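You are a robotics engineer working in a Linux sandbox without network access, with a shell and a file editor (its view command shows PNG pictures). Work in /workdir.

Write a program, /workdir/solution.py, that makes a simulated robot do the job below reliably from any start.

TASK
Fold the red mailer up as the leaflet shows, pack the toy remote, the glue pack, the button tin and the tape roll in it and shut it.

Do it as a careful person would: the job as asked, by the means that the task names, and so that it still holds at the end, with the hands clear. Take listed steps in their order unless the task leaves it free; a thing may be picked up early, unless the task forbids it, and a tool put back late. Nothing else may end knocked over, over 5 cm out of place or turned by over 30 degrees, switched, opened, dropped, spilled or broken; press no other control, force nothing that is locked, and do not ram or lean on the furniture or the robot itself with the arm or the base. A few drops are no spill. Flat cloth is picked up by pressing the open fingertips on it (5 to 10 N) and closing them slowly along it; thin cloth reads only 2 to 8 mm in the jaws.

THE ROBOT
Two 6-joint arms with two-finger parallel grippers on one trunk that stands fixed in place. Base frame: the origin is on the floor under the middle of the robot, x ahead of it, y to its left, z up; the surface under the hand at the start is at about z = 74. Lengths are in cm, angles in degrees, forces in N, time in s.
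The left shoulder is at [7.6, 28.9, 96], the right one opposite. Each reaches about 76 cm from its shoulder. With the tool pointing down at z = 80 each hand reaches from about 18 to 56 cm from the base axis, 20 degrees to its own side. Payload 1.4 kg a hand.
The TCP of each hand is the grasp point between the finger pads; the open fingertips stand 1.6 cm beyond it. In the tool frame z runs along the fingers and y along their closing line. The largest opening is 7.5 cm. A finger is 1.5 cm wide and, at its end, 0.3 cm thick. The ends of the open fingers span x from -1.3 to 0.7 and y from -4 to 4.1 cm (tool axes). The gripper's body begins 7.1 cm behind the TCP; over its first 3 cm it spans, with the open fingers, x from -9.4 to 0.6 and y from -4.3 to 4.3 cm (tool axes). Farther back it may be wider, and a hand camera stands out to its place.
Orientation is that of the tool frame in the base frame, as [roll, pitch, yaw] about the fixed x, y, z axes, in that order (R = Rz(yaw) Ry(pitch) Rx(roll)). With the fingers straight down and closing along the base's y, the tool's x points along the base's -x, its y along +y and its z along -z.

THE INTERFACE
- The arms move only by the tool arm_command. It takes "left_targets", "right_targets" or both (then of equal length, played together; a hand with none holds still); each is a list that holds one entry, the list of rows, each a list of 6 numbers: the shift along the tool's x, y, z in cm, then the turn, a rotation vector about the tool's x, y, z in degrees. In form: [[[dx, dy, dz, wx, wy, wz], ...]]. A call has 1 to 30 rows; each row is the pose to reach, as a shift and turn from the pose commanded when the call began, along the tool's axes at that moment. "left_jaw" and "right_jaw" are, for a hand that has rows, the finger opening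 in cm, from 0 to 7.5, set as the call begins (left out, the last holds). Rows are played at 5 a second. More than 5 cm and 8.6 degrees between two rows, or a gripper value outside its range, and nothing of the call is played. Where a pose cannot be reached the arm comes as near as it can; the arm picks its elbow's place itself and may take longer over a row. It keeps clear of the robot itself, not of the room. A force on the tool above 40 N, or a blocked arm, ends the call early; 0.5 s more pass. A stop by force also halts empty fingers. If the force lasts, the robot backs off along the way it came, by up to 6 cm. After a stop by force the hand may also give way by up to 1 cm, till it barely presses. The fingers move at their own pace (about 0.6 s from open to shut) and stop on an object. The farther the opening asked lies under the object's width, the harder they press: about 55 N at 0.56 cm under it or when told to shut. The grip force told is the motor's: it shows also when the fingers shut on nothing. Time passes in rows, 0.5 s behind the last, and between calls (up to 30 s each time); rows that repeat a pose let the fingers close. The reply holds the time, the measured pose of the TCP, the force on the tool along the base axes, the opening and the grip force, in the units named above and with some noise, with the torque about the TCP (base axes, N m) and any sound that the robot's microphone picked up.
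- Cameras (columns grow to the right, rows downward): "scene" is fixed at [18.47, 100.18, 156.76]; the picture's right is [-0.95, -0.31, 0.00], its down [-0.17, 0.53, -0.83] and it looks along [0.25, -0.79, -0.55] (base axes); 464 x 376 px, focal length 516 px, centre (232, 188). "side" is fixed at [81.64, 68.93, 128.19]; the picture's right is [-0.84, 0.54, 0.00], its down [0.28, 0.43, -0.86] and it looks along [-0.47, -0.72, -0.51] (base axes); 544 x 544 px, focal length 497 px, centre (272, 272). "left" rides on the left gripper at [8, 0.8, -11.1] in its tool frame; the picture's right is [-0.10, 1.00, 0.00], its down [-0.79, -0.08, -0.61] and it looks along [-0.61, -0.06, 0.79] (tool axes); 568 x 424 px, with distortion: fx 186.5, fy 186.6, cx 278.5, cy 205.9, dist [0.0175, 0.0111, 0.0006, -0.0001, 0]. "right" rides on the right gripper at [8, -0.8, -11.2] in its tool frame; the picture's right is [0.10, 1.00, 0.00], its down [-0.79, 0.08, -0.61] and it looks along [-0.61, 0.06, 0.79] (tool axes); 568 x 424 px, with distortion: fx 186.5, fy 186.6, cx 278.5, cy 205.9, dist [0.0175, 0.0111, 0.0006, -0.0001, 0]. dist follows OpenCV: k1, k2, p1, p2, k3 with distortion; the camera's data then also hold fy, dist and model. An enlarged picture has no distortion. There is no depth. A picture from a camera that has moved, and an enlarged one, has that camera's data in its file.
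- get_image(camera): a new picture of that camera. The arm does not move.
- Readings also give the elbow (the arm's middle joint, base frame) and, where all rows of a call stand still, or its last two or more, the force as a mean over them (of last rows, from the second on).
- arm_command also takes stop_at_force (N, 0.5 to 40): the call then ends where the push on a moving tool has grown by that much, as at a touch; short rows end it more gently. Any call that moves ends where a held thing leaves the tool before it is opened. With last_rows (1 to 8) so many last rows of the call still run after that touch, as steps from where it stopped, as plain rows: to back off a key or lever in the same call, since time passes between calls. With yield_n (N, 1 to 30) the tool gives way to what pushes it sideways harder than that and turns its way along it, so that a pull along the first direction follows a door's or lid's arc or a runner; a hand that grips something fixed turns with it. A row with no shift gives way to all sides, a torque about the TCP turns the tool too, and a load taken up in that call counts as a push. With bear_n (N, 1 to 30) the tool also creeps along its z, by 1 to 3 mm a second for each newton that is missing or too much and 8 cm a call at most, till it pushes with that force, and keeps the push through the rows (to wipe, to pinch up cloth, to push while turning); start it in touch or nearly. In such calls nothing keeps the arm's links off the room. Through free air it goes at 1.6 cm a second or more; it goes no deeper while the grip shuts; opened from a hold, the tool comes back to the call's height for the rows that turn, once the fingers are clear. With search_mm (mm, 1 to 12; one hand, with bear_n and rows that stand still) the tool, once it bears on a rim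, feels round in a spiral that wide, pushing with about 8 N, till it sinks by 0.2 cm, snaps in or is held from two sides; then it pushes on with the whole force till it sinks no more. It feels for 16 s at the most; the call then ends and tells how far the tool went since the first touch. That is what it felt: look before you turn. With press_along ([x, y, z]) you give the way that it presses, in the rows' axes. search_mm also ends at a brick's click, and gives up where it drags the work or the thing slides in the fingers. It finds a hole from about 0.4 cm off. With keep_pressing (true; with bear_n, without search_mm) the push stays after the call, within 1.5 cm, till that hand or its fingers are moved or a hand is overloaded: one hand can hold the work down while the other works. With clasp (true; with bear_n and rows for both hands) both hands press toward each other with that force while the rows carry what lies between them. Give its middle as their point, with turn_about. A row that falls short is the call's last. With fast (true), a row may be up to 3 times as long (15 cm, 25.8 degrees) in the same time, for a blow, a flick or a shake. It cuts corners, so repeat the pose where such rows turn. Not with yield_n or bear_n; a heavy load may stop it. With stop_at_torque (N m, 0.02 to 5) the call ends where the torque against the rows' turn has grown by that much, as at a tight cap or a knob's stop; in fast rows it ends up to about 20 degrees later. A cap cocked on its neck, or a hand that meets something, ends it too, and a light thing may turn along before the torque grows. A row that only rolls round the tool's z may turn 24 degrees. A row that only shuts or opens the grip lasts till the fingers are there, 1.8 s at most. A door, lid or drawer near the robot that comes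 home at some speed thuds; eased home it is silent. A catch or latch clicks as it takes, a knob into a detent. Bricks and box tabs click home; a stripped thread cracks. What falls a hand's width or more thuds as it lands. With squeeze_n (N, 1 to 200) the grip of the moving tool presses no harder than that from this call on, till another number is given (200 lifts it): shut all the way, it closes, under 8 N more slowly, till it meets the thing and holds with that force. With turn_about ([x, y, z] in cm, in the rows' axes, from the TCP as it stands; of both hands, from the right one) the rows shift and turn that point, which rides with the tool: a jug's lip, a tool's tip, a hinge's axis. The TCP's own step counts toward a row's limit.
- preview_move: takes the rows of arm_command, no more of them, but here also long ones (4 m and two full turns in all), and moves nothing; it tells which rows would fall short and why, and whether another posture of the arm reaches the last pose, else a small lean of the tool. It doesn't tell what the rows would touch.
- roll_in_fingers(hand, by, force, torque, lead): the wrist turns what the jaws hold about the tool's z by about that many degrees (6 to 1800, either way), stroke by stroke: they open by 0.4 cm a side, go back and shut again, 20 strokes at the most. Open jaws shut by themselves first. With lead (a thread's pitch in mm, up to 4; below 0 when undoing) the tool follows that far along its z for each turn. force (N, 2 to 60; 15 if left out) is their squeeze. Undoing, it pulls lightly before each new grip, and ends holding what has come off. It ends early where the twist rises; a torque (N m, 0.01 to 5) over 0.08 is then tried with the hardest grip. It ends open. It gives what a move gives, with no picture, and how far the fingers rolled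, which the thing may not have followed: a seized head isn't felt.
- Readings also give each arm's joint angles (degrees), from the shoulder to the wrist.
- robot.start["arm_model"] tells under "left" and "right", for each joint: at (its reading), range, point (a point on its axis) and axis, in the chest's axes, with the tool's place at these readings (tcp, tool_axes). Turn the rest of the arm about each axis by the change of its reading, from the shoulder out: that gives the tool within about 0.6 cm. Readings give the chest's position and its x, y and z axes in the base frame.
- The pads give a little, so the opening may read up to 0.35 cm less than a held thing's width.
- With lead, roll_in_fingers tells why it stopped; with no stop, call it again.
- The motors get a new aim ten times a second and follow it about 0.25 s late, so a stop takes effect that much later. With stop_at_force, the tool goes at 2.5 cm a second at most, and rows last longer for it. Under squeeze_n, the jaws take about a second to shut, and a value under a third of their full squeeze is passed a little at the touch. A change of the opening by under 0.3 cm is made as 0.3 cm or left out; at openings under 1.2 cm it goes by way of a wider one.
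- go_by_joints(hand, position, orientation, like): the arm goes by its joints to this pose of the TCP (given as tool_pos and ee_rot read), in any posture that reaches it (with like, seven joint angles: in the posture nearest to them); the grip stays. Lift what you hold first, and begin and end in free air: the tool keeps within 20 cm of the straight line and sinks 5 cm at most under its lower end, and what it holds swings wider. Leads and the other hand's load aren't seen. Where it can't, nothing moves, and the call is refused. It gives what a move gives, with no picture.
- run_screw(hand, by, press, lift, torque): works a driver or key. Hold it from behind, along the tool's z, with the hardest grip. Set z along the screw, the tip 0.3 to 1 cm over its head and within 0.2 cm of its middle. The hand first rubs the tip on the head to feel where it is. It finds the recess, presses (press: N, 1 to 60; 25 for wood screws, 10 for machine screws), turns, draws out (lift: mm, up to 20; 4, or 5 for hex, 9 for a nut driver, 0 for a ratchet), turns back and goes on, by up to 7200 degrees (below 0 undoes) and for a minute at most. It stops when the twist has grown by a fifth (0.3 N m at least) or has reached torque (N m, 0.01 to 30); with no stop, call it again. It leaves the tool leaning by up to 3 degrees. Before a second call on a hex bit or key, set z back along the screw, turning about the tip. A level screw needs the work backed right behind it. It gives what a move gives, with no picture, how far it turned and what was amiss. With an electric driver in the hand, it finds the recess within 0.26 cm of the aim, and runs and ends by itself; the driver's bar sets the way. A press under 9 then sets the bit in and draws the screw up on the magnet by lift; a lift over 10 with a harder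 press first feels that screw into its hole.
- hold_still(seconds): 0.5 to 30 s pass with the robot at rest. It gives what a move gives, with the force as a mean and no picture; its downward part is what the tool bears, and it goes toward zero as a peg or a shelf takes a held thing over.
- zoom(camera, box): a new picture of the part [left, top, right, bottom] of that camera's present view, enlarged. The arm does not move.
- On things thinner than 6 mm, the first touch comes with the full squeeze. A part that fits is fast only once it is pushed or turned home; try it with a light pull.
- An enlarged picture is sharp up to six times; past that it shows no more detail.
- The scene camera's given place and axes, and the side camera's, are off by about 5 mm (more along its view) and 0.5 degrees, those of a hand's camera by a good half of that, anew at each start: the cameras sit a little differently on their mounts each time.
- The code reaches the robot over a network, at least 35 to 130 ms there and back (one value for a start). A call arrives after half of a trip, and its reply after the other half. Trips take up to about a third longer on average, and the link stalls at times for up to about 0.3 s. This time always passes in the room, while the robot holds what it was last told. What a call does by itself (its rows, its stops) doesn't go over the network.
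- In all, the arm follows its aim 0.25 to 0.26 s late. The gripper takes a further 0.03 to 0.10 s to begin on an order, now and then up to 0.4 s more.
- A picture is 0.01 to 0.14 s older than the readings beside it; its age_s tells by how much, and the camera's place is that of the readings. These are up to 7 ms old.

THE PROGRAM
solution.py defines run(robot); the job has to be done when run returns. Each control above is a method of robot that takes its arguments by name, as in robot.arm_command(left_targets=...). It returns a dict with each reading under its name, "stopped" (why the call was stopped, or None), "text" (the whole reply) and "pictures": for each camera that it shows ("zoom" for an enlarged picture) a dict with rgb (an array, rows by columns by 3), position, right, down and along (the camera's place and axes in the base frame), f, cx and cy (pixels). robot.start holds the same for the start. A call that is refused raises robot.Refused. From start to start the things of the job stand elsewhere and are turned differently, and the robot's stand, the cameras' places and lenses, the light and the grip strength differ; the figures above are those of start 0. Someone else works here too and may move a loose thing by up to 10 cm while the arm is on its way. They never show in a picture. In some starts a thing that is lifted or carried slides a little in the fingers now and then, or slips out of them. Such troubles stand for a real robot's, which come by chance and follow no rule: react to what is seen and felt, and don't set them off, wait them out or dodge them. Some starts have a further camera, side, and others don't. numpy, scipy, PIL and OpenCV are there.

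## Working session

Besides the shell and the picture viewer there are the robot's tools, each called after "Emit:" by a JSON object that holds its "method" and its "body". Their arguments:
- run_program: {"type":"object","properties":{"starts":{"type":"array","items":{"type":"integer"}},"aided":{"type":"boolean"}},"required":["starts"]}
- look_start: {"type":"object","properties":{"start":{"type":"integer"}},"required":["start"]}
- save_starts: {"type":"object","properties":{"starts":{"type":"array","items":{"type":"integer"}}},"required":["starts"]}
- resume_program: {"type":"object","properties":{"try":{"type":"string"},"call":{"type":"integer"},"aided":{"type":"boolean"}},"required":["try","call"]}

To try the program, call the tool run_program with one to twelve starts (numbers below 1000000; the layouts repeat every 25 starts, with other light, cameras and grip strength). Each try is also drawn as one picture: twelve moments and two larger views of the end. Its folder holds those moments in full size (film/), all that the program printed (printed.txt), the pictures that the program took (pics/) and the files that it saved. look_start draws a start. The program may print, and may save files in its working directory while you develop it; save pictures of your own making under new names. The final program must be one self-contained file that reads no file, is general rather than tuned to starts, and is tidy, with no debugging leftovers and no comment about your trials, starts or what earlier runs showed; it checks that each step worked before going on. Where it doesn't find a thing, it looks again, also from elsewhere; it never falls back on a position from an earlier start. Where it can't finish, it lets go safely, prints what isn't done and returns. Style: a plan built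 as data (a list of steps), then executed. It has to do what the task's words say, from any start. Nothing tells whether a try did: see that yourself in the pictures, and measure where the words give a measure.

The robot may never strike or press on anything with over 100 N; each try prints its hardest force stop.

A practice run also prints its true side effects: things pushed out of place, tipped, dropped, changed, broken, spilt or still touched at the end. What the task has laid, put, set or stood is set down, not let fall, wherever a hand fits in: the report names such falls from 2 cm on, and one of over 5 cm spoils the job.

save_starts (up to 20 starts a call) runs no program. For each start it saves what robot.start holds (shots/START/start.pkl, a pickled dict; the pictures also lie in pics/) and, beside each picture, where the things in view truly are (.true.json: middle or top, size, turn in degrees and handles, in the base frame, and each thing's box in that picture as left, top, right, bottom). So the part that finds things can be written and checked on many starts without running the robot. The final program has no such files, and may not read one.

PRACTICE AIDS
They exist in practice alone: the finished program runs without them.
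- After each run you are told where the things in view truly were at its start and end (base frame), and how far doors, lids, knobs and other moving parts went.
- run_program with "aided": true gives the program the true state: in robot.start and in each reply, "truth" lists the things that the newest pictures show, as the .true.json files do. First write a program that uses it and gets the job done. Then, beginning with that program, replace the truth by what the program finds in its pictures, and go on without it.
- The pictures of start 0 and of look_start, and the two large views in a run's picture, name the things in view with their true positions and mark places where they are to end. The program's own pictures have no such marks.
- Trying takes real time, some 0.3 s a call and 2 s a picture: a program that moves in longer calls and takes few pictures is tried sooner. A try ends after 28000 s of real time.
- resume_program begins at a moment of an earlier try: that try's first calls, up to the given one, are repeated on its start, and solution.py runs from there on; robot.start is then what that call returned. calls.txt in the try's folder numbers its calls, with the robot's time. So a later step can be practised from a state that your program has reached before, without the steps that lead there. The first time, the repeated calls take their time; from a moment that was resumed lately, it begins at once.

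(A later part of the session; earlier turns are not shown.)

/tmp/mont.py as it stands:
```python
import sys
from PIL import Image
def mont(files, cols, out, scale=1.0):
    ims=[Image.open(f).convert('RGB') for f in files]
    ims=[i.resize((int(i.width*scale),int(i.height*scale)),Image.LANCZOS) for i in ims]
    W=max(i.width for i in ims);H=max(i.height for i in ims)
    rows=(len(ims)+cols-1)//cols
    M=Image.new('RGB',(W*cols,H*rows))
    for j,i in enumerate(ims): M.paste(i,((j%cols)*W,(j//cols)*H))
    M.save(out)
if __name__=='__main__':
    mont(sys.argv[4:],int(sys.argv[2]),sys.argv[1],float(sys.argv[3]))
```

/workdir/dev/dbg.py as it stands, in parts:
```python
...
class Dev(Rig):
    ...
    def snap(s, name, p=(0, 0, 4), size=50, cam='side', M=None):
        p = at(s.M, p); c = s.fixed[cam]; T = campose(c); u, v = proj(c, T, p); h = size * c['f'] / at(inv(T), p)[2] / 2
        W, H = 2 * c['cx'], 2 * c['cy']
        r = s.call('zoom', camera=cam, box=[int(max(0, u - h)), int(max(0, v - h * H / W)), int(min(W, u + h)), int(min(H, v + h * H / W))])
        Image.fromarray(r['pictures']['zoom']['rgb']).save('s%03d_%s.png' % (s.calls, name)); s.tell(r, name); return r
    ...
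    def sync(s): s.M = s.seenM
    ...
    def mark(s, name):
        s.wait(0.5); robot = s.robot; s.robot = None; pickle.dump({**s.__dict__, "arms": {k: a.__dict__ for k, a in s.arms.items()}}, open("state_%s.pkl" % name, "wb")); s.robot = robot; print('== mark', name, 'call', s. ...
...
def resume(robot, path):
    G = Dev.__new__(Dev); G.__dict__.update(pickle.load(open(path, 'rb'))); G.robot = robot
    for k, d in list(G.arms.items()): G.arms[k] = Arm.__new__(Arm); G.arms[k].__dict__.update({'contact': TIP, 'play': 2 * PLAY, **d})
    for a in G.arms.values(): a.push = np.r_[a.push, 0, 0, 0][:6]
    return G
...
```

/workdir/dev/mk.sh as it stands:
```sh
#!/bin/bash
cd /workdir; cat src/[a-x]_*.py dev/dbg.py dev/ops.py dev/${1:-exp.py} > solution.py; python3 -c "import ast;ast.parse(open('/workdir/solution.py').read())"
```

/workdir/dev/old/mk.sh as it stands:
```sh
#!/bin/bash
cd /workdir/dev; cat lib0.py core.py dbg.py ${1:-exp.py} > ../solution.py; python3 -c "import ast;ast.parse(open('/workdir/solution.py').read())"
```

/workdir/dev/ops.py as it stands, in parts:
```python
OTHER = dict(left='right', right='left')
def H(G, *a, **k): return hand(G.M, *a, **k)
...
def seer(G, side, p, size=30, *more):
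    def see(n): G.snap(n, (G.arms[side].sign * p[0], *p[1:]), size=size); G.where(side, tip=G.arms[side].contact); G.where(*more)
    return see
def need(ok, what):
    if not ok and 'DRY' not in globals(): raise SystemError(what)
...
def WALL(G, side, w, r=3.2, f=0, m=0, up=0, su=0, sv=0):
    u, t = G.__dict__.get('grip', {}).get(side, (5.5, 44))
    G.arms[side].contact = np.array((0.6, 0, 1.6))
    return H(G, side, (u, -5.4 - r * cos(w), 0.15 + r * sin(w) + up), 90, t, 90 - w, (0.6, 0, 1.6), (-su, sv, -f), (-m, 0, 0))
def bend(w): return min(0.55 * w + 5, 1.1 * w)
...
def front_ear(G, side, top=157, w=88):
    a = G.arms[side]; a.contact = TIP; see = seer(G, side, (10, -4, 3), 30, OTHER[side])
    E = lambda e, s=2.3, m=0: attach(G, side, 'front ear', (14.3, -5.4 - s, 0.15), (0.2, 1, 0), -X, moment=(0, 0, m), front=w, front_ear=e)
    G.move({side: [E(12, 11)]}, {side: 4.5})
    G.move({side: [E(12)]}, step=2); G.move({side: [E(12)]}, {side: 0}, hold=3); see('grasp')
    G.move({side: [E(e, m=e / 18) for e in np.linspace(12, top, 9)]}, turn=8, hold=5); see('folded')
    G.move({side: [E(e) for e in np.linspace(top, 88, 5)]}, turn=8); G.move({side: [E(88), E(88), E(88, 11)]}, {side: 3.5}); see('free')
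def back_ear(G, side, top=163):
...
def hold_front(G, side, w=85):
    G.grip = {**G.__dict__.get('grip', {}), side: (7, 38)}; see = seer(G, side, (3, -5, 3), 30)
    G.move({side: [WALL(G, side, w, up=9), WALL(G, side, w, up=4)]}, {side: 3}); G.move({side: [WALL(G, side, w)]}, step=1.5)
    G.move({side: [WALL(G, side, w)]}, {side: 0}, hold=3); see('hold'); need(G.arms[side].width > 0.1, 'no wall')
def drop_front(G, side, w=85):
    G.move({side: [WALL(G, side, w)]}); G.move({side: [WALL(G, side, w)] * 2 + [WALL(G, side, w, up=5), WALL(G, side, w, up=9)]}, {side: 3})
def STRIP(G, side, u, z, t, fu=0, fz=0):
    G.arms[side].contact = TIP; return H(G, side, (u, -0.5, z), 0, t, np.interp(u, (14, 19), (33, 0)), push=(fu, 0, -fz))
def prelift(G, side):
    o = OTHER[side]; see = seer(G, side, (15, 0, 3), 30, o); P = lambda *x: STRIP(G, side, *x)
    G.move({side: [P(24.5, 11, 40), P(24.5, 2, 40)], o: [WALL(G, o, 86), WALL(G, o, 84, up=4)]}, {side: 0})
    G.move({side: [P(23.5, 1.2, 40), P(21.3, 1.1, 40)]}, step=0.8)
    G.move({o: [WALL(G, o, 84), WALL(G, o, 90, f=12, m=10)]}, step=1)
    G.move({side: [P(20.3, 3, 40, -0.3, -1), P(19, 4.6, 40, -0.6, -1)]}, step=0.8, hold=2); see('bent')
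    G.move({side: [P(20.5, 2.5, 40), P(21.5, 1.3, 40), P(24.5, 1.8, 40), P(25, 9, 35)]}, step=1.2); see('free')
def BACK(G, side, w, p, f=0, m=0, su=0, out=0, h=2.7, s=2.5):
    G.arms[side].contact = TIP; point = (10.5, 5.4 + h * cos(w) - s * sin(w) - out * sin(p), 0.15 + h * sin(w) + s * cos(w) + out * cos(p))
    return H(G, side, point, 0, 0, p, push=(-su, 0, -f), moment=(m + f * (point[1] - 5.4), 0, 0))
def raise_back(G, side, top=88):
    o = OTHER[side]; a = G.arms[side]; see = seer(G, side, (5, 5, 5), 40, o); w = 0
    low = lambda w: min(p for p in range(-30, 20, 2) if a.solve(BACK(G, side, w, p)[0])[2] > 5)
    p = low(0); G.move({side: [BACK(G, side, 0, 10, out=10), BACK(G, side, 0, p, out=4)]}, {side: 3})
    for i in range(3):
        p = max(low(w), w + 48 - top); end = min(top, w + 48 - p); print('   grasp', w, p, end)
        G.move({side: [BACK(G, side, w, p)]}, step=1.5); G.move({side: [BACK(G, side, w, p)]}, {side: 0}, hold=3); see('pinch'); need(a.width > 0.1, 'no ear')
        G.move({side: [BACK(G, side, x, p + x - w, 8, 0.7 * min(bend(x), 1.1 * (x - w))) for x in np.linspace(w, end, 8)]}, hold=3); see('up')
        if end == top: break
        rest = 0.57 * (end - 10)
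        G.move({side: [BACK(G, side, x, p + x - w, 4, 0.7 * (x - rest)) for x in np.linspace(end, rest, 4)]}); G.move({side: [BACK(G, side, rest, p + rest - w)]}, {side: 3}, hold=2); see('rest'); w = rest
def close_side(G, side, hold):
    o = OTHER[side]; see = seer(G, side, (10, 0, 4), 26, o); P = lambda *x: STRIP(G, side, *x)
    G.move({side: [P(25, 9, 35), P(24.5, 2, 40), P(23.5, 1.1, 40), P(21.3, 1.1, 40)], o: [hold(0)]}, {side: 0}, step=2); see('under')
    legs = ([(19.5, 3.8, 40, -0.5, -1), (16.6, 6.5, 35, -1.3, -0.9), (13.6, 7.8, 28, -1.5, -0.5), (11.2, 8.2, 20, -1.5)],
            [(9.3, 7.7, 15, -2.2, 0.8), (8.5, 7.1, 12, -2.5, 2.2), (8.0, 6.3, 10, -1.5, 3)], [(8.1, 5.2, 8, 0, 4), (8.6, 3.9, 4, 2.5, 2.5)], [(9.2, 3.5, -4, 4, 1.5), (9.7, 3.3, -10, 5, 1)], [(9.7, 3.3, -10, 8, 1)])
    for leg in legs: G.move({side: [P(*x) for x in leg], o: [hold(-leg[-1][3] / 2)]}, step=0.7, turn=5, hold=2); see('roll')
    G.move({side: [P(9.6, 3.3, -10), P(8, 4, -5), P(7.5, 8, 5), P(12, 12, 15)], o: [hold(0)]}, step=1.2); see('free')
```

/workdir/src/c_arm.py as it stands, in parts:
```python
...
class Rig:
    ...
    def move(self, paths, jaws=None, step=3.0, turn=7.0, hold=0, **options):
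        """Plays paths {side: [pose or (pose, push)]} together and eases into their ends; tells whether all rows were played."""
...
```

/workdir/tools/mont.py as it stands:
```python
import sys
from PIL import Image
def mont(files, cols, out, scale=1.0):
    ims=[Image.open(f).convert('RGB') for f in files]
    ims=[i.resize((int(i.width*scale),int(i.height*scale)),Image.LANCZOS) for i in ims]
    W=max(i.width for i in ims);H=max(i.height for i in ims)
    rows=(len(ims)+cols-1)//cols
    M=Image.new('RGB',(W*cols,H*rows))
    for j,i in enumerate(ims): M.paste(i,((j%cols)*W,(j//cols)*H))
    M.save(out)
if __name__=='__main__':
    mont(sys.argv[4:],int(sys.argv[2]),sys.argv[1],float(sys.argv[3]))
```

View /tmp/m.png

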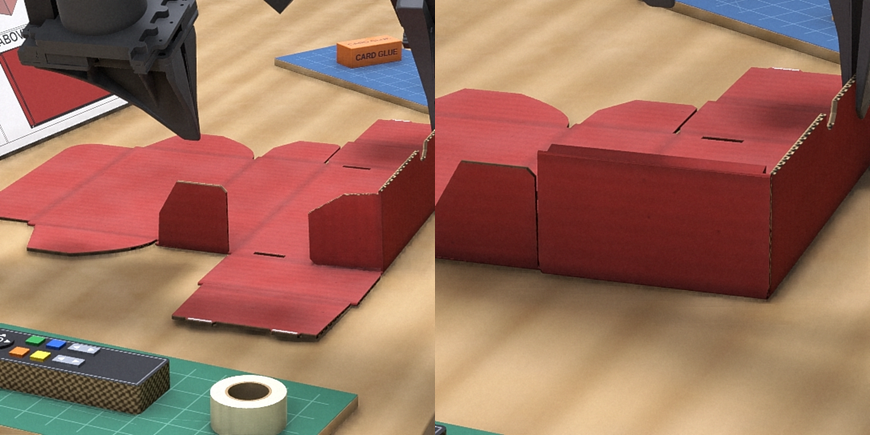

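```bash
cd /workdir; python3 - <<'E'
s=open('dev/ops.py').read()
i=s.index('def raise_back'); j=s.index('def close_side')
s=s[:i]+'''def back_stage(G, side, w, end, p):
    o = OTHER[side]; a = G.arms[side]; see = seer(G, side, (5, 5, 5), 40, o)
    G.move({side: [BACK(G, side, w, p + 14, out=9), BACK(G, side, w, p + 4, out=4)]}, {side: 3})
    G.move({side: [BACK(G, side, w, p)]}, step=1.5); G.move({side: [BACK(G, side, w, p)]}, {side: 0}, hold=3); see('pinch'); need(a.width > 0.1, 'no ear')
def back_turn(G, side, w, end, p):
    see = seer(G, side, (5, 5, 5), 40, OTHER[side])
    G.move({side: [BACK(G, side, x, p + x - w, 8 + x / 22, 0.6 * bend(x)) for x in np.linspace(w, end, 8)]}, hold=3); see('up')
'''+s[j:]
s=s.replace("[(9.2, 3.5, -4, 4, 1.5), (9.7, 3.3, -10, 5, 1)], [(9.7, 3.3, -10, 8, 1)])","[(9.2, 3.5, -2, 4, 1.5), (9.7, 3.3, -6, 5, 1)], [(9.7, 3.3, -6, 8, 1)])").replace("P(9.6, 3.3, -10), P(8, 4, -5)","P(9.6, 3.3, -6), P(8, 4, -3)")
open('dev/ops.py','w').write(s)
E
cat > dev/exp.py <<'E'
def run(robot):
    G = resume(robot, '/workdir/runs/051_start9/state_lears.pkl'); G.M = G.seenM
    prelift(G, 'left'); hold_front(G, 'left', 90); drop_front(G, 'right', 90); G.move({'left': [WALL(G, 'left', 88, f=8)]}); G.snap('swap'); G.sync()
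    front_ear(G, 'right'); back_ear(G, 'right'); prelift(G, 'right'); G.sync(); G.mark('ears')
    back_stage(G, 'right', 0, 46, -3); back_turn(G, 'right', 0, 46, -3); drop_front(G, 'left'); G.snap('half'); G.sync()
    back_stage(G, 'left', 46, 88, 1); G.move({'left': [BACK(G, 'left', 46, 1, 8, 18)], 'right': [BACK(G, 'right', 46, 43)]})
    G.move({'right': [BACK(G, 'right', 46, 43)] * 2 + [BACK(G, 'right', 46, 43, out=5), H(G, 'right', (18, -2, 12), 0, 20, 20)]}, {'right': 3})
    back_turn(G, 'left', 46, 88, 1); G.mark('back')
    close_side(G, 'right', lambda s: BACK(G, 'left', 88, 43, 12, 32, s)); G.mark('right')
E
bash dev/mk.sh; GAP=3 python3 dev/dry.py 9 | grep -E "IK|ARMS|Error|BODY|TABLE|mark"
```

```text
  ARMS call 104 gap 2.7 row 24 hands
  ARMS call 105 gap 2.8 row 0 hands
  ARMS call 107 gap 2.6 row 0 hands
== mark ears call 127
== mark back call 145
== mark right call 160
```

Emit:
{"method": "resume_program", "body": {"try": "051_start9", "call": 84, "aided": true}}

```text
start 9: the program ran to its end; ended at 278 s after 76 calls; force stops 0; side effects: mailer left back ear is still touched; picture: runs/054_start9/film.png
truly, at the start (base frame, cm): red mailer middle [42.2, 4.6, 74.1], turned -92.0 degrees; toy remote middle [46.3, 36.3, 75.7], turned -5.0 degrees; red mailer inside top [42.6, 4.6, 74.3], turned -92.0 degrees; glue pack middle [49.2, -38.2, 75.8], turned -130.0 degrees; button tin middle [39.8, -32.4, 75.8], turned -122.0 degrees; tape roll middle [33.4, 37.8, 75.7], turned 83.0 degrees; red mailer right front ear middle [33.6, -8.0, 74.1], turned to -0.0 degrees (shut 90.0, open 0.0); red mailer right wall top middle [41.7, -12.4, 74.1], turned to 0.0 degrees (shut 90.0, open 0.0); red mailer right outer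 wall middle [41.8, -9.2, 74.1], turned to -0.0 degrees (shut 90.0, open 0.0); red mailer right inner wall middle [41.5, -15.6, 74.1], turned to 0.0 degrees (shut 90.0, open 0.0); red mailer left front ear middle [34.5, 17.7, 74.1], turned to -0.0 degrees (shut 90.0, open 0.0); red mailer front wall middle [34.0, 4.9, 74.1], turned to -0.0 degrees (shut 90.0, open 0.0); red mailer right back ear middle [50.0, -8.6, 74.1], turned to 0.0 degrees (shut 90.0, open 0.0); red mailer left outer wall middle [42.7, 18.3, 74.1], turned to -0.0 degrees (shut 90.0, open 0.0); red mailer left wall top middle [42.8, 21.6, 74.1], turned to 0.0 degrees (shut 90.0, open 0.0); red mailer left inner wall middle [42.9, 24.7, 74.1], turned to 0.0 degrees (shut 90.0, open 0.0)
truly, at the end (base frame, cm): red mailer middle [38.5, 1.8, 74.1], turned -87.0 degrees; toy remote middle [46.3, 36.3, 75.7], turned -5.0 degrees; red mailer inside top [38.9, 1.8, 74.3], turned -87.0 degrees; glue pack middle [49.2, -38.2, 75.8], turned -130.0 degrees; button tin middle [39.8, -32.4, 75.8], turned -122.0 degrees; tape roll middle [33.4, 37.8, 75.7], turned 83.0 degrees; red mailer left back ear middle [41.2, 12.4, 77.0], turned to 90.3 degrees (shut 90.0, open 0.0); red mailer left front ear middle [34.6, 12.3, 77.2], turned to 85.6 degrees (shut 90.0, open 0.0); red mailer left outer wall middle [37.8, 15.5, 74.3], turned to 2.9 degrees (shut 90.0, open 0.0); red mailer right inner wall middle [39.1, -10.4, 81.0], turned to 41.1 degrees (shut 90.0, open 0.0); red mailer right lid wing middle [45.0, -9.7, 85.2], turned to 0.1 degrees (shut 90.0, open 0.0); red mailer left wall top middle [37.7, 18.7, 74.5], turned to 6.2 degrees (shut 90.0, open 0.0); red mailer left lid wing middle [43.8, 13.9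, 85.2], turned to 1.3 degrees (shut 90.0, open 0.0); red mailer right wall top middle [39.3, -12.7, 78.9], turned to 50.5 degrees (shut 90.0, open 0.0); red mailer left inner wall middle [37.5, 21.9, 75.1], turned to 1.3 degrees (shut 90.0, open 0.0); red mailer right front ear middle [35.7, -9.0, 77.2], turned to 85.8 degrees (shut 90.0, open 0.0)
truly, parts that move: red mailer right front ear turns from 90 (shut) to 0 (open) degrees: -0 at the start, -0 to 154.1 on the way, 85.8 at the end; red mailer right wall top turns from 90 (shut) to 0 (open) degrees: 0 at the start, 0 to 88.9 on the way, 50.5 at the end; red mailer right outer wall turns from 90 (shut) to 0 (open) degrees: -0 at the start, -0 to 90.4 on the way, 88.8 at the end; red mailer right inner wall turns from 90 (shut) to 0 (open) degrees: 0 at the start, 0 to 75.1 on the way, 41.1 at the end; red mailer left front ear turns from 90 (shut) to 0 (open) degrees: -0 at the start, -0 to 85.6 on the way, 85.6 at the end; red mailer front wall turns from 90 (shut) to 0 (open) degrees: -0 at the start, -0 to 92.6 on the way, 83.2 at the end; red mailer right back ear turns from 90 (shut) to 0 (open) degrees: 0 at the start, 0 to 159.2 on the way, 89.4 at the end; red mailer left outer wall turns from 90 (shut) to 0 (open) degrees: -0 at the start, -0 to 17.9 on the way, 2.9 at the end
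.35  1.03] goal [21.3 -0.5  1.1] P [-3.2 -0.4 -2.9] w 0.0 lag [ 1.4 -1.6  0.6 -0.6 -0.9  1.3] F [ 5.5  4.  -2.1]
   l tip [-10.34   2.89   2.94] goal [-10.5    3.     2.94] P [ -0.2   0.2 -11.9] w 0.22 lag [ 0.2  2.5  2.1  7.3 -1.9  0.5] F [0.4 2.  8.1]
  [149 roll] LFE=86 LBE=91 LO=3 LT=6 LW=1 RFE=88 RO=81 RT=19 RI=4 (38.5, 1.9, 74.2, -88.0, 0)
   r tip [10.72 -0.34  8.64] goal [11.2 -0.5  8.2] P [-0.7 -0.2 -0.2] w 0.0 lag [ 0.6  0.6 -1.4  1.1  0.3  0.8] F [ 2.9 -2.7 -0.6]
   l tip [-10.5    2.88   2.91] goal [-10.5    3.     2.94] P [  0.7   0.2 -12.2] w 0.22 lag [ 0.3  2.5  2.   6.6 -3.5  0.8] F [-1.2  1.1 10.1]
  [151 roll] LFE=86 LBE=91 LO=3 LT=6 RFE=90 RBE=90 RO=90 RT=76 RI=10 (38.5, 1.9, 74.1, -88.0, 0)
   r tip [ 7.87 -0.29  6.52] goal [ 8.  -0.5  6.3] P [-1.4 -0.3 -2.7] w 0.0 lag [ 0.8  1.8 -0.6  2.  -0.8  0.8] F [ 4.9 -3.5  3.4]
   l tip [-10.51   2.89   2.91] goal [-10.5    3.     2.94] P [  0.8   0.4 -12.4] w 0.22 lag [ 0.3  2.5  2.   6.6 -3.6  0.8] F [-2.1  1.4  8.7]
  [153 roll] LFE=86 LBE=91 LO=3 LT=6 LW=1 RFE=90 RBE=90 RO=90 RT=89 RI=62 (38.5, 1.9, 74.1, -88.0, 0)
   r tip [8.32 0.07 4.33] goal [ 8.6 -0.5  3.9] P [ 2.6 -0.5 -2.8] w 0.0 lag [-0.2  2.1  0.3  4.9  2.4 -0.3] F [ 0.6 -1.2  3.8]
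   l tip [-10.64   2.94   2.92] goal [-10.5    3.     2.94] P [ -1.    0.3 -12.2] w 0.22 lag [-0.1  2.6  2.4  8.6 -1.7  0.1] F [1.5 0.5 9.9]
  [155 roll] LFE=86 LBE=91 LO=3 LT=6 LW=1 RFE=89 RBE=89 RO=89 RT=89 RI=75 (38.5, 1.9, 74.1, -88.0, 0)
   r tip [8.88 0.05 4.  ] goal [ 9.7 -0.5  3.3] P [ 5.9  0.4 -2.4] w 0.0 lag [-1.   2.3  0.7  6.4  5.6 -1. ] F [-1.5 -3.   4.8]
   l tip [-10.74   3.     2.95] goal [-10.5    3.     2.94] P [ -2.1   0.1 -11.9] w 0.22 lag [-0.4  2.8  2.6 10.  -0.8 -0.4] F [1.7 1.3 9.9]
  [157 roll] LFE=86 LBE=90 LO=3 LT=6 LW=1 RFE=89 RBE=89 RO=89 RT=89 RI=75 (38.5, 1.8, 74.1, -87.0, 0)
   r tip [8.93 0.3  4.09] goal [ 9.7 -0.5  3.3] P [ 8.7  0.2 -2.6] w 0.0 lag [-2.   2.5  1.7  9.4  8.1 -2.2] F [-7.4 -0.4  3.7]
   l tip [-10.68   3.     3.  ] goal [-10.5    3.     2.94] P [ -3.6   0.3 -12.1] w 0.22 lag [-1.   3.   2.9 11.4  0.9 -0.9] F [3.3 0.3 9.9]
  [159 free] LFE=86 LBE=90 LO=3 LT=6 LI=1 LW=1 RFE=86 RT=50 RI=41 (38.5, 1.8, 74.1, -87.0, 0)
   r tip [11.89 -0.38 11.93] goal [12.  -0.5 12. ] P [ 0.5 -0.8  1.9] w 0.0 lag [-0.6 -1.5  1.1  0.7 -0.9 -0.8] F [-3.5  3.4 -1. ]
   l tip [-10.52   2.79   2.88] goal [-10.5    3.     2.94] P [ -0.    0.9 -12.9] w 0.22 lag [-0.   2.6  2.   7.  -4.4  0.5] F [ 0.5 -0.3  8.9]
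== mark right call 160
```

```bash
cd /workdir; grep -v "tip \[" runs/054_start9/printed.txt; ls runs/054_start9/*.png; cd runs/054_start9; python3 ../../tools/mont.py /tmp/m.png 3 0.7 s13[0-9]_*.png s14[0-9]_*.png s15[0-9]_*.png
```

```text
  [89 bent] front=89 LFE=86 LBE=86 LO=18 LT=19 LI=14 RFE=3 RT=1 RI=1 (38.8, 1.4, 74.2, -90.0, 0)
  [91 free] front=89 LT=6 LI=1 RFE=3 RT=1 RI=1 (38.8, 1.4, 74.2, -90.0, 0)
  [95 hold] front=89 LFE=86 LBE=86 LO=5 LT=6 LI=1 RFE=3 RT=1 RI=1 (38.7, 1.5, 74.2, -89.0, 0)
  [99 swap] front=88 LFE=86 LBE=86 LO=5 LT=6 LI=1 RFE=3 RT=1 (38.7, 1.5, 74.2, -89.0, 0)
  [103 grasp] front=88 LFE=86 LO=5 LT=6 LI=1 RFE=14 RT=1 RI=1 (38.7, 1.5, 74.2, -89.0, 0)
  [106 folded] front=87 LFE=86 LO=5 LT=6 LI=1 RFE=154 RT=1 RI=1 (38.8, 1.5, 74.2, -89.0, 0)
  [109 free] front=88 LFE=86 LBE=86 LO=5 LT=6 LI=1 RFE=86 RT=1 RI=1 (38.7, 1.4, 74.2, -89.0, 0)
  [111 lifted] front=80 LFE=86 LO=5 LT=6 RFE=86 RT=1 RI=1 (38.5, 1.6, 76.5, -88.0, 5)
  [113 under] front=81 LFE=86 LO=5 LT=6 RFE=86 RBE=2 RT=1 RI=1 (38.4, 1.9, 76.3, -87.0, 5)
  [115 down] front=93 LFE=86 LO=3 LT=6 RFE=86 RBE=15 RO=1 RT=1 RI=1 (38.3, 1.8, 74.1, -87.0, 0)
  [117 folded] front=93 LFE=86 LO=3 LT=6 RFE=86 RBE=159 RO=1 RT=1 (38.3, 1.8, 74.1, -87.0, 0)
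  [119 free] front=93 LFE=86 LBE=86 LO=3 LT=6 RFE=86 RBE=86 RO=1 RT=1 (38.3, 1.8, 74.1, -87.0, 0)
  [124 bent] front=91 LFE=86 LBE=86 LO=3 LT=6 LI=1 RFE=86 RO=16 RT=21 RI=14 (38.6, 1.6, 74.2, -88.0, 0)
  [126 free] front=91 LFE=86 LBE=86 LO=3 LT=6 LI=1 RO=3 RT=7 RI=1 (38.6, 1.6, 74.2, -88.0, 0)
== mark ears call 127
  [131 pinch] front=91 LFE=86 LO=3 LT=6 RFE=86 RBE=90 RO=3 RT=7 (38.6, 1.6, 74.2, -88.0, 0)
  [133 up] front=91 back=45 LFE=86 LO=3 RFE=86 RBE=90 RO=3 RT=7 RI=1 (38.6, 1.6, 74.1, -88.0, 0)
  [136 half] front=83 back=45 LFE=86 RFE=86 RBE=90 RO=3 RT=7 RI=1 (38.6, 1.6, 74.1, -88.0, 0)
  [140 pinch] LFE=86 LBE=90 LO=3 LT=6 LW=1 RFE=86 RBE=90 RO=3 RT=7 (38.6, 1.6, 74.1, -88.0, 0)
  [144 up] back=87 LFE=86 LBE=90 LO=3 LT=6 LI=1 LW=1 RFE=86 RI=1 (38.6, 1.5, 74.3, -87.0, 1)
== mark back call 145
  [147 under] back=87 LFE=86 LBE=90 LO=3 LT=6 LI=1 LW=1 RO=3 RT=7 RI=1 (38.6, 1.6, 74.3, -87.0, 1)
  [149 roll] LFE=86 LBE=91 LO=3 LT=6 LW=1 RFE=88 RO=81 RT=19 RI=4 (38.5, 1.9, 74.2, -88.0, 0)
  [151 roll] LFE=86 LBE=91 LO=3 LT=6 RFE=90 RBE=90 RO=90 RT=76 RI=10 (38.5, 1.9, 74.1, -88.0, 0)
  [153 roll] LFE=86 LBE=91 LO=3 LT=6 LW=1 RFE=90 RBE=90 RO=90 RT=89 RI=62 (38.5, 1.9, 74.1, -88.0, 0)
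  [155 roll] LFE=86 LBE=91 LO=3 LT=6 LW=1 RFE=89 RBE=89 RO=89 RT=89 RI=75 (38.5, 1.9, 74.1, -88.0, 0)
  [157 roll] LFE=86 LBE=90 LO=3 LT=6 LW=1 RFE=89 RBE=89 RO=89 RT=89 RI=75 (38.5, 1.8, 74.1, -87.0, 0)
  [159 free] LFE=86 LBE=90 LO=3 LT=6 LI=1 LW=1 RFE=86 RT=50 RI=41 (38.5, 1.8, 74.1, -87.0, 0)
== mark right call 160
runs/054_start9/film.png
runs/054_start9/s089_bent.png
runs/054_start9/s091_free.png
runs/054_start9/s095_hold.png
runs/054_start9/s099_swap.png
runs/054_start9/s103_grasp.png
runs/054_start9/s106_folded.png
runs/054_start9/s109_free.png
runs/054_start9/s111_lifted.png
runs/054_start9/s113_under.png
runs/054_start9/s115_down.png
runs/054_start9/s117_folded.png
runs/054_start9/s119_free.png
runs/054_start9/s124_bent.png
runs/054_start9/s126_free.png
runs/054_start9/s131_pinch.png
runs/054_start9/s133_up.png
runs/054_start9/s136_half.png
runs/054_start9/s140_pinch.png
runs/054_start9/s144_up.png
runs/054_start9/s147_under.png
runs/054_start9/s149_roll.png
runs/054_start9/s151_roll.png
runs/054_start9/s153_roll.png
runs/054_start9/s155_roll.png
runs/054_start9/s157_roll.png
runs/054_start9/s159_free.png
```

View /tmp/m.png

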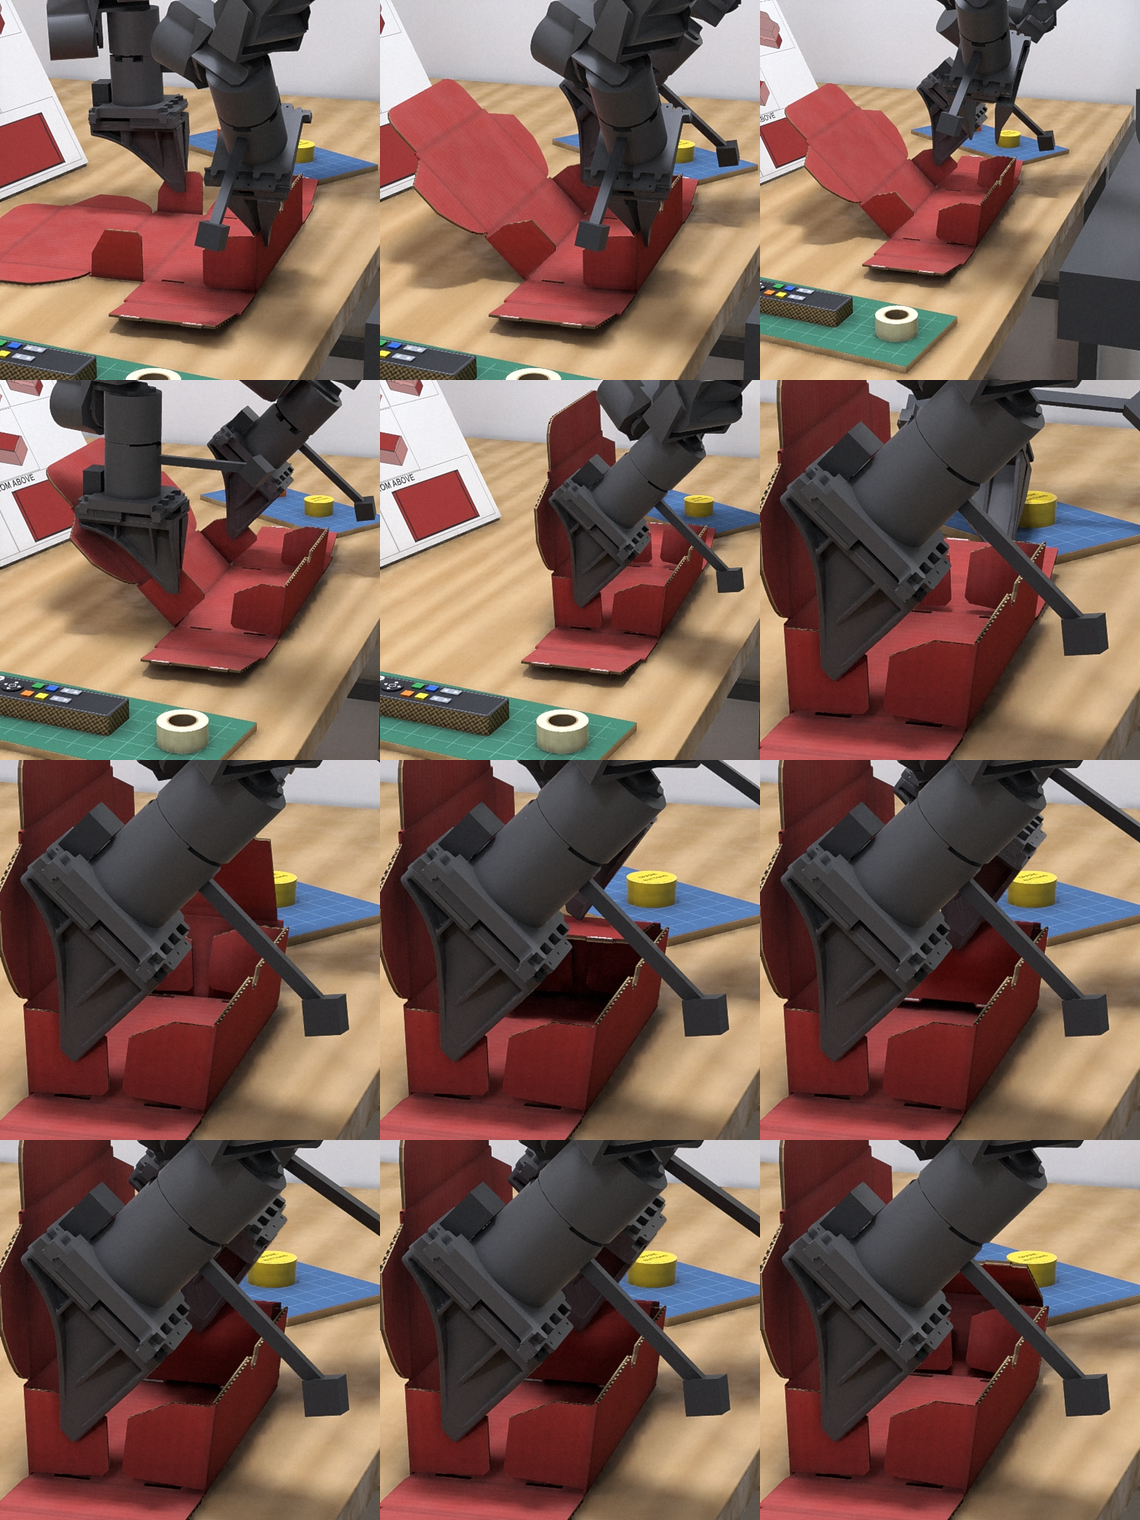

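```bash
cd /workdir; cat runs/053_start9/printed.txt; tail -22 runs/053_start9/solution.py; tail -30 runs/052_start9/printed.txt
```

```text
  [110 a] front=89 LFE=88 LBE=86 LO=75 LT=74 LI=36 RFE=3 RT=1 (38.6, 1.3, 74.2, -90.0, 0)
   l tip [-7.84  0.05  5.76] goal [-8.3 -0.   6.3] P [0.1 0.1 0.8] w 0.0 lag [ 0.3  1.3 -1.  -0.7  0.4  0.6] F [-3.1 -5.1  1.7]
  [112 b] front=89 LFE=88 LBE=86 LO=76 LT=61 LI=58 RFE=3 RT=1 (38.6, 1.3, 74.1, -90.0, 0)
   l tip [-8.08  0.19  5.3 ] goal [-8.5 -0.   3.8] P [-2.4  0.2 -9.2] w 0.0 lag [-0.1  3.6  0.9  0.   4.6  0. ] F [-0.8 -3.9  9.5]
  [114 c] front=89 LFE=88 LBE=86 LO=78 LT=47 LI=77 RFE=3 RT=1 (38.6, 1.3, 74.1, -90.0, 0)
   l tip [-8.11  0.14  5.1 ] goal [-9.2 -0.   2.8] P [ -6.1   0.4 -11. ] w 0.0 lag [-0.9  4.4  1.6  1.2  7.1 -0.5] F [ 2.6 -2.8 10.8]
  [116 f5] front=89 LFE=89 LBE=86 LO=81 LT=34 LI=94 RFE=3 RT=1 (38.6, 1.3, 74.1, -90.0, 0)
   l tip [-8.09  0.15  4.8 ] goal [-9.7 -0.   2.3] P [ -7.8   0.5 -12.2] w 0.0 lag [-1.3  4.6  2.   1.6  7.9 -0.5] F [ 5.5 -1.4 12.9]
  [118 f8] front=89 LFE=89 LBE=86 LO=82 LT=29 LI=101 RFE=3 RT=1 (38.6, 1.3, 74.1, -90.0, 0)
   l tip [-8.02  0.22  4.59] goal [-9.7 -0.   2.3] P [-10.9   0.3 -12. ] w 0.0 lag [-2.2  4.5  2.7  4.2 11.1 -1.6] F [ 9.1 -1.7 11. ]
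  [120 f11] front=89 LFE=89 LBE=86 LO=84 LT=23 LI=111 RFE=3 RT=1 (38.6, 1.3, 74.1, -90.0, 0)
   l tip [-8.    0.3   4.32] goal [-9.7 -0.   2.3] P [-13.8   0.2 -11. ] w 0.0 lag [-3.2  4.5  3.   7.2 14.1 -2.7] F [13.2 -0.1 11.7]
  [122 free] front=89 LFE=90 LBE=86 LO=90 LT=76 LI=103 RFE=3 RT=1 RI=1 (38.6, 1.4, 74.2, -89.0, 0)
   l tip [-10.03  -0.18  13.01] goal [-10.  -0.  13.] P [0.1 0.5 0.8] w 0.0 lag [-0.6 -1.5  0.8  0.1 -1.  -0.9] F [3.3 5.1 0. ]
== mark click call 123
        F = k * bend(S / 2) / (r + 0.4); d = al + S
        return P(*spot('inner', (17.3 + r, 0, -0.3), outer=al, top=S / 2, inner=S / 2)[::2], t, (-F * sin(d), 0, F * cos(d)))
    G.move({side: [P(24.5, 11), P(24.5, 2)], o: [WALL(G, o, 86), WALL(G, o, 84, up=4)]}, {side: 0}); see('lifted')
    G.move({side: [P(23.5, 1.2), P(21.3, 1.1)]}, step=0.8); see('under')
    hold = lambda s=0: WALL(G, o, 91, f=14, m=10, su=s)
    G.move({o: [WALL(G, o, 84), hold()]}, step=1); see('down')
    for leg in (((20, 18, 2.6, 40), (40, 32, 2.2, 35)), ((60, 42, 2, 28), (75, 50, 2, 20)), ((90, 58, 2.2, 15),), ((88, 78, 3.2, 12),), ((84, 100, 3.8, 10),), ((78, 125, 4, 8),), ((72, 145, 4, 8),)):
        G.move({side: [A(*x) for x in leg], o: [hold(1.5)]}, step=0.8, turn=4, hold=2); see('a%d_%d' % leg[-1][:2])
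    G.wait(5)
    G.move({side: [A(75, 110, 4, 8)[0], P(9, 10, 10), P(13, 13, 15), P(20, 14, 20)], o: [hold()]}, step=1.5); see('free')
def run(robot):
    G = resume(robot, '/workdir/runs/052_start9/state_rolled.pkl'); G.M = G.seenM
    side, o = 'left', 'right'; see = seer(G, side, (9, 0, 3), 20)
    P = lambda u, z, t, fu=0, fz=0: H(G, side, (u, 0, z), 0, t, 0, push=(fu, 0, -fz))
    hold = lambda s=0: WALL(G, o, 89, f=16, m=8, su=s)
    G.move({side: [P(17, 7, 20), P(15.3, 5.5, 20), P(12, 6.3, 15, -2), P(10, 6.8, 10, -2, 1), P(8.3, 6.3, 10, -1.5, 3)], o: [hold(1)]}, step=0.8); see('a')
    G.move({side: [P(8.2, 5.2, 5, 0, 4), P(8.5, 3.8, 0, 2.5, 3)], o: [hold(-1)]}, step=0.6, hold=2); see('b')
    G.move({side: [P(9.2, 2.8, -10, 4.5, 2)], o: [hold(-2)]}, step=0.6, hold=2); see('c')
    for f in (5, 8, 11):
        G.move({side: [P(9.7, 2.3, -15, f, 2)], o: [hold(-f / 2)]}, step=0.6, hold=4); see('f%d' % f)
    G.move({side: [P(9.5, 2.3, -15), P(8, 3, -10), P(7, 8, 0), P(10, 13, 10)], o: [hold()]}, step=1.2); see('free')
    G.mark('click')
   l tip [-21.58   0.22   1.03] goal [-21.3  -0.    1.1] P [ 0.6 -0.6 -0.1] w 0.0 lag [ 0.7 -1.3  0.3  0.3 -1.2  0.4] F [-3.5  3.7 -3.3]
   r tip [ 5.4  -5.81  7.56] goal [ 5.07 -5.78  7.75] P [-1.   0.1 -0.1] w 0.25 lag [ 0.5 -1.3 -0.8 -0.   0.3 -0.4] F [ 1.5  1.2 -4.1]
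  [90 down] front=91 LFE=86 LBE=86 LO=9 LT=5 LI=5 RFE=3 RT=1 (38.6, 1.3, 74.2, -90.0, 0)
   l tip [-21.38   0.11   1.06] goal [-21.3  -0.    1.1] P [-0.3 -0.3  0.9] w 0.0 lag [ 0.4 -1.3  0.4  0.  -1.2  0.5] F [-2.2  1.3 -2.4]
   r tip [ 5.49 -5.24  3.88] goal [ 5.07 -5.34  3.77] P [ -1.7  -0.2 -15.4] w 0.25 lag [ 0.1  4.5  1.9  5.8  4.1 -0.5] F [ 1.3 -3.4 16.5]
  [92 a40_32] front=91 LFE=86 LBE=86 LO=38 LT=23 LI=8 RFE=3 RT=1 RI=1 (38.6, 1.3, 74.2, -90.0, 0)
   l tip [-16.34  -0.1    6.67] goal [-16.75  -0.     6.41] P [1.3 0.2 0.9] w 0.0 lag [ 0.8 -1.5 -0.7  0.6 -0.2  1.2] F [-3.   0.5 -2.7]
   r tip [ 5.35 -5.28  3.87] goal [ 5.07 -5.34  3.77] P [ -3.3  -0.1 -16. ] w 0.25 lag [ 0.2  4.1  2.   4.   3.5 -0.5] F [ 2.8 -3.9 17.9]
  [94 a75_50] front=91 LFE=89 LBE=86 LO=84 LT=18 LI=5 RFE=3 RT=1 RI=1 (38.6, 1.3, 74.2, -90.0, 0)
   l tip [-10.57  -0.17   8.19] goal [-11.41   0.     8.34] P [0.1 0.3 1.5] w 0.0 lag [ 0.4  1.4 -1.4  0.5  0.2  0.5] F [-2.8 -5.5  1.2]
   r tip [ 5.35 -5.29  3.87] goal [ 5.07 -5.34  3.77] P [ -3.6   0.  -16.3] w 0.25 lag [ 0.3  4.1  2.1  4.   3.5 -0.5] F [ 2.5 -4.1 16.9]
  [96 a90_58] front=91 LFE=90 LBE=86 LO=90 LT=29 LI=9 RFE=3 RT=1 RI=1 (38.6, 1.3, 74.2, -90.0, 0)
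   l tip [-9.21 -0.1   7.62] goal [-8.85 -0.    8.11] P [ 2.   0.  -0.6] w 0.0 lag [ 1.   1.6 -1.2 -0.4 -0.7  1. ] F [-5.1 -4.9  3. ]
   r tip [ 5.35 -5.28  3.87] goal [ 5.07 -5.34  3.77] P [ -3.6   0.  -16.4] w 0.25 lag [ 0.3  4.1  2.1  3.9  3.5 -0.5] F [ 3.2 -3.6 17.8]
  [98 a88_78] front=91 LFE=90 LBE=86 LO=90 LT=44 LI=11 RFE=3 RT=1 (38.6, 1.3, 74.1, -90.0, 0)
   l tip [-8.73 -0.08  7.26] goal [-7.6  -0.    7.72] P [ 2.5 -0.1 -2.2] w 0.0 lag [ 1.1  1.6 -0.8 -0.9 -0.9  1.4] F [-5.6 -5.1  3.4]
   r tip [ 5.35 -5.28  3.87] goal [ 5.07 -5.34  3.77] P [ -3.6  -0.  -16.4] w 0.25 lag [ 0.3  4.   2.1  3.9  3.6 -0.5] F [ 2.3 -3.6 17.6]
  [100 a84_100] front=91 LFE=90 LBE=86 LO=90 LT=73 LI=10 RFE=3 RT=1 (38.6, 1.3, 74.1, -90.0, 0)
   l tip [-8.26 -0.09  6.29] goal [-7.12 -0.    6.61] P [ 1.5 -0.1 -3. ] w 0.0 lag [ 0.9  1.9 -0.5 -1.9  0.2  1.2] F [-4.5 -4.5  3.7]
   r tip [ 5.34 -5.27  3.87] goal [ 5.07 -5.34  3.77] P [ -3.3  -0.1 -16.1] w 0.25 lag [ 0.3  4.   2.1  3.9  3.6 -0.5] F [ 2.2 -3.  17.3]
  [102 a78_125] front=91 LFE=90 LBE=86 LO=90 LT=100 LI=11 RFE=3 RT=1 (38.6, 1.3, 74.1, -90.0, 0)
   l tip [-8.31 -0.03  5.35] goal [-7.64 -0.    5.13] P [-0.3  0.  -4.1] w 0.0 lag [ 0.2  2.5  1.3 -1.3  2.   0.4] F [-1.6  0.1  7.6]
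   r tip [ 5.33 -5.27  3.87] goal [ 5.07 -5.34  3.77] P [ -3.6  -0.  -16.4] w 0.25 lag [ 0.3  4.   2.1  3.9  3.6 -0.5] F [ 1.5 -2.8 17.3]
  [104 a72_145] front=91 LFE=90 LBE=86 LO=90 LT=100 LI=54 RFE=3 RT=1 (38.6, 1.3, 74.1, -90.0, 0)
   l tip [-8.75  0.17  3.87] goal [-8.59 -0.    4.04] P [-2.5 -0.1 -2.4] w 0.0 lag [-1.3  2.   1.5  0.7  3.6 -1.6] F [ 3.3 -1.2  5.2]
   r tip [ 5.32 -5.27  3.87] goal [ 5.07 -5.34  3.77] P [ -3.5  -0.  -16.4] w 0.25 lag [ 0.3  4.   2.2  3.9  3.6 -0.5] F [ 2.  -2.4 16.6]
  [107 free] front=91 LO=51 LT=58 LI=32 RFE=3 RT=1 RI=1 (38.6, 1.3, 74.2, -90.0, 0)
   l tip [-20.05  -0.14  14.09] goal [-20.   0.  14.] P [0.2 0.4 0. ] w 0.0 lag [-0.4 -1.4  0.3  0.1 -1.  -0.8] F [ 1.6  3.8 -1.7]
   r tip [ 5.37 -5.2   3.91] goal [ 5.07 -5.34  3.77] P [ -2.6  -0.1 -17.1] w 0.25 lag [ 0.2  4.1  2.6  5.2  5.5 -0.5] F [ 0.5 -0.4 16.6]
== mark rolled call 108
```

```bash
cd /workdir; python3 - <<'E'
s=open('dev/ops.py').read()
i=s.index('def close_side')
s=s[:i]+'''def close_side(G, side, hold, w=4.0):
    o = OTHER[side]; a = G.arms[side]; see = seer(G, side, (10, 0, 4), 26, o); P = lambda *x: STRIP(G, side, *x)
    G.move({side: [P(25, 9, 35), P(24.5, 2, 40), P(23.5, 1.1, 40), P(21.3, 1.1, 40)], o: [hold(0)]}, {side: 0}, step=2)
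    G.move({side: [P(*x) for x in [(19.5, 3.8, 40, -0.5, -1), (16.6, 6.5, 35, -1.3, -0.9), (13.6, 7.8, 22, -1.5, -0.5), (11.2, 8.4, 8, -1.5)]], o: [hold(1)]}, step=0.8, turn=5); see('up')
    G.move({side: [P(11.0, 8.4, 4, -1.5)]}, {side: w}, hold=2); see('open')
    for leg in ([(10.1, 7.6, 0, -1.5, 1.5), (9.75, 6.4, 0, -1.5, 3)], [(9.75, 4.5, 0, -0.5, 3)], [(9.75, 2.2, 0, 0, 2.5)]):
        G.move({side: [P(*x) for x in leg]}, step=0.7, turn=5, hold=2); see('roll')
    for f in (8, 16, 30):
        G.move({side: [P(10.45, 2.2, 0)], o: [hold(0)]}, {side: 0}, step=0.25, hold=5, squeeze_n=f); see('pinch%d' % f)
        if a.width < 1.15: break
    G.move({side: [P(10.45, 2.2, 0)]}, {side: 3}, hold=2, squeeze_n=200); see('loose')
    G.move({side: [P(10.45, 8, 0), P(13, 12, 15)]}, step=2); see('free')
'''
open('dev/ops.py','w').write(s)
E
cat > dev/exp.py <<'E'
def run(robot):
    G = resume(robot, '/workdir/runs/054_start9/state_back.pkl'); G.M = G.seenM
    close_side(G, 'right', lambda s: BACK(G, 'left', 88, 43, 12, 32, s)); G.mark('right')
E
bash dev/mk.sh; GAP=3 python3 dev/dry.py 9 | grep -E "IK|ARMS|Error|BODY|TABLE|mark"
```

```text
== mark right call 163
```

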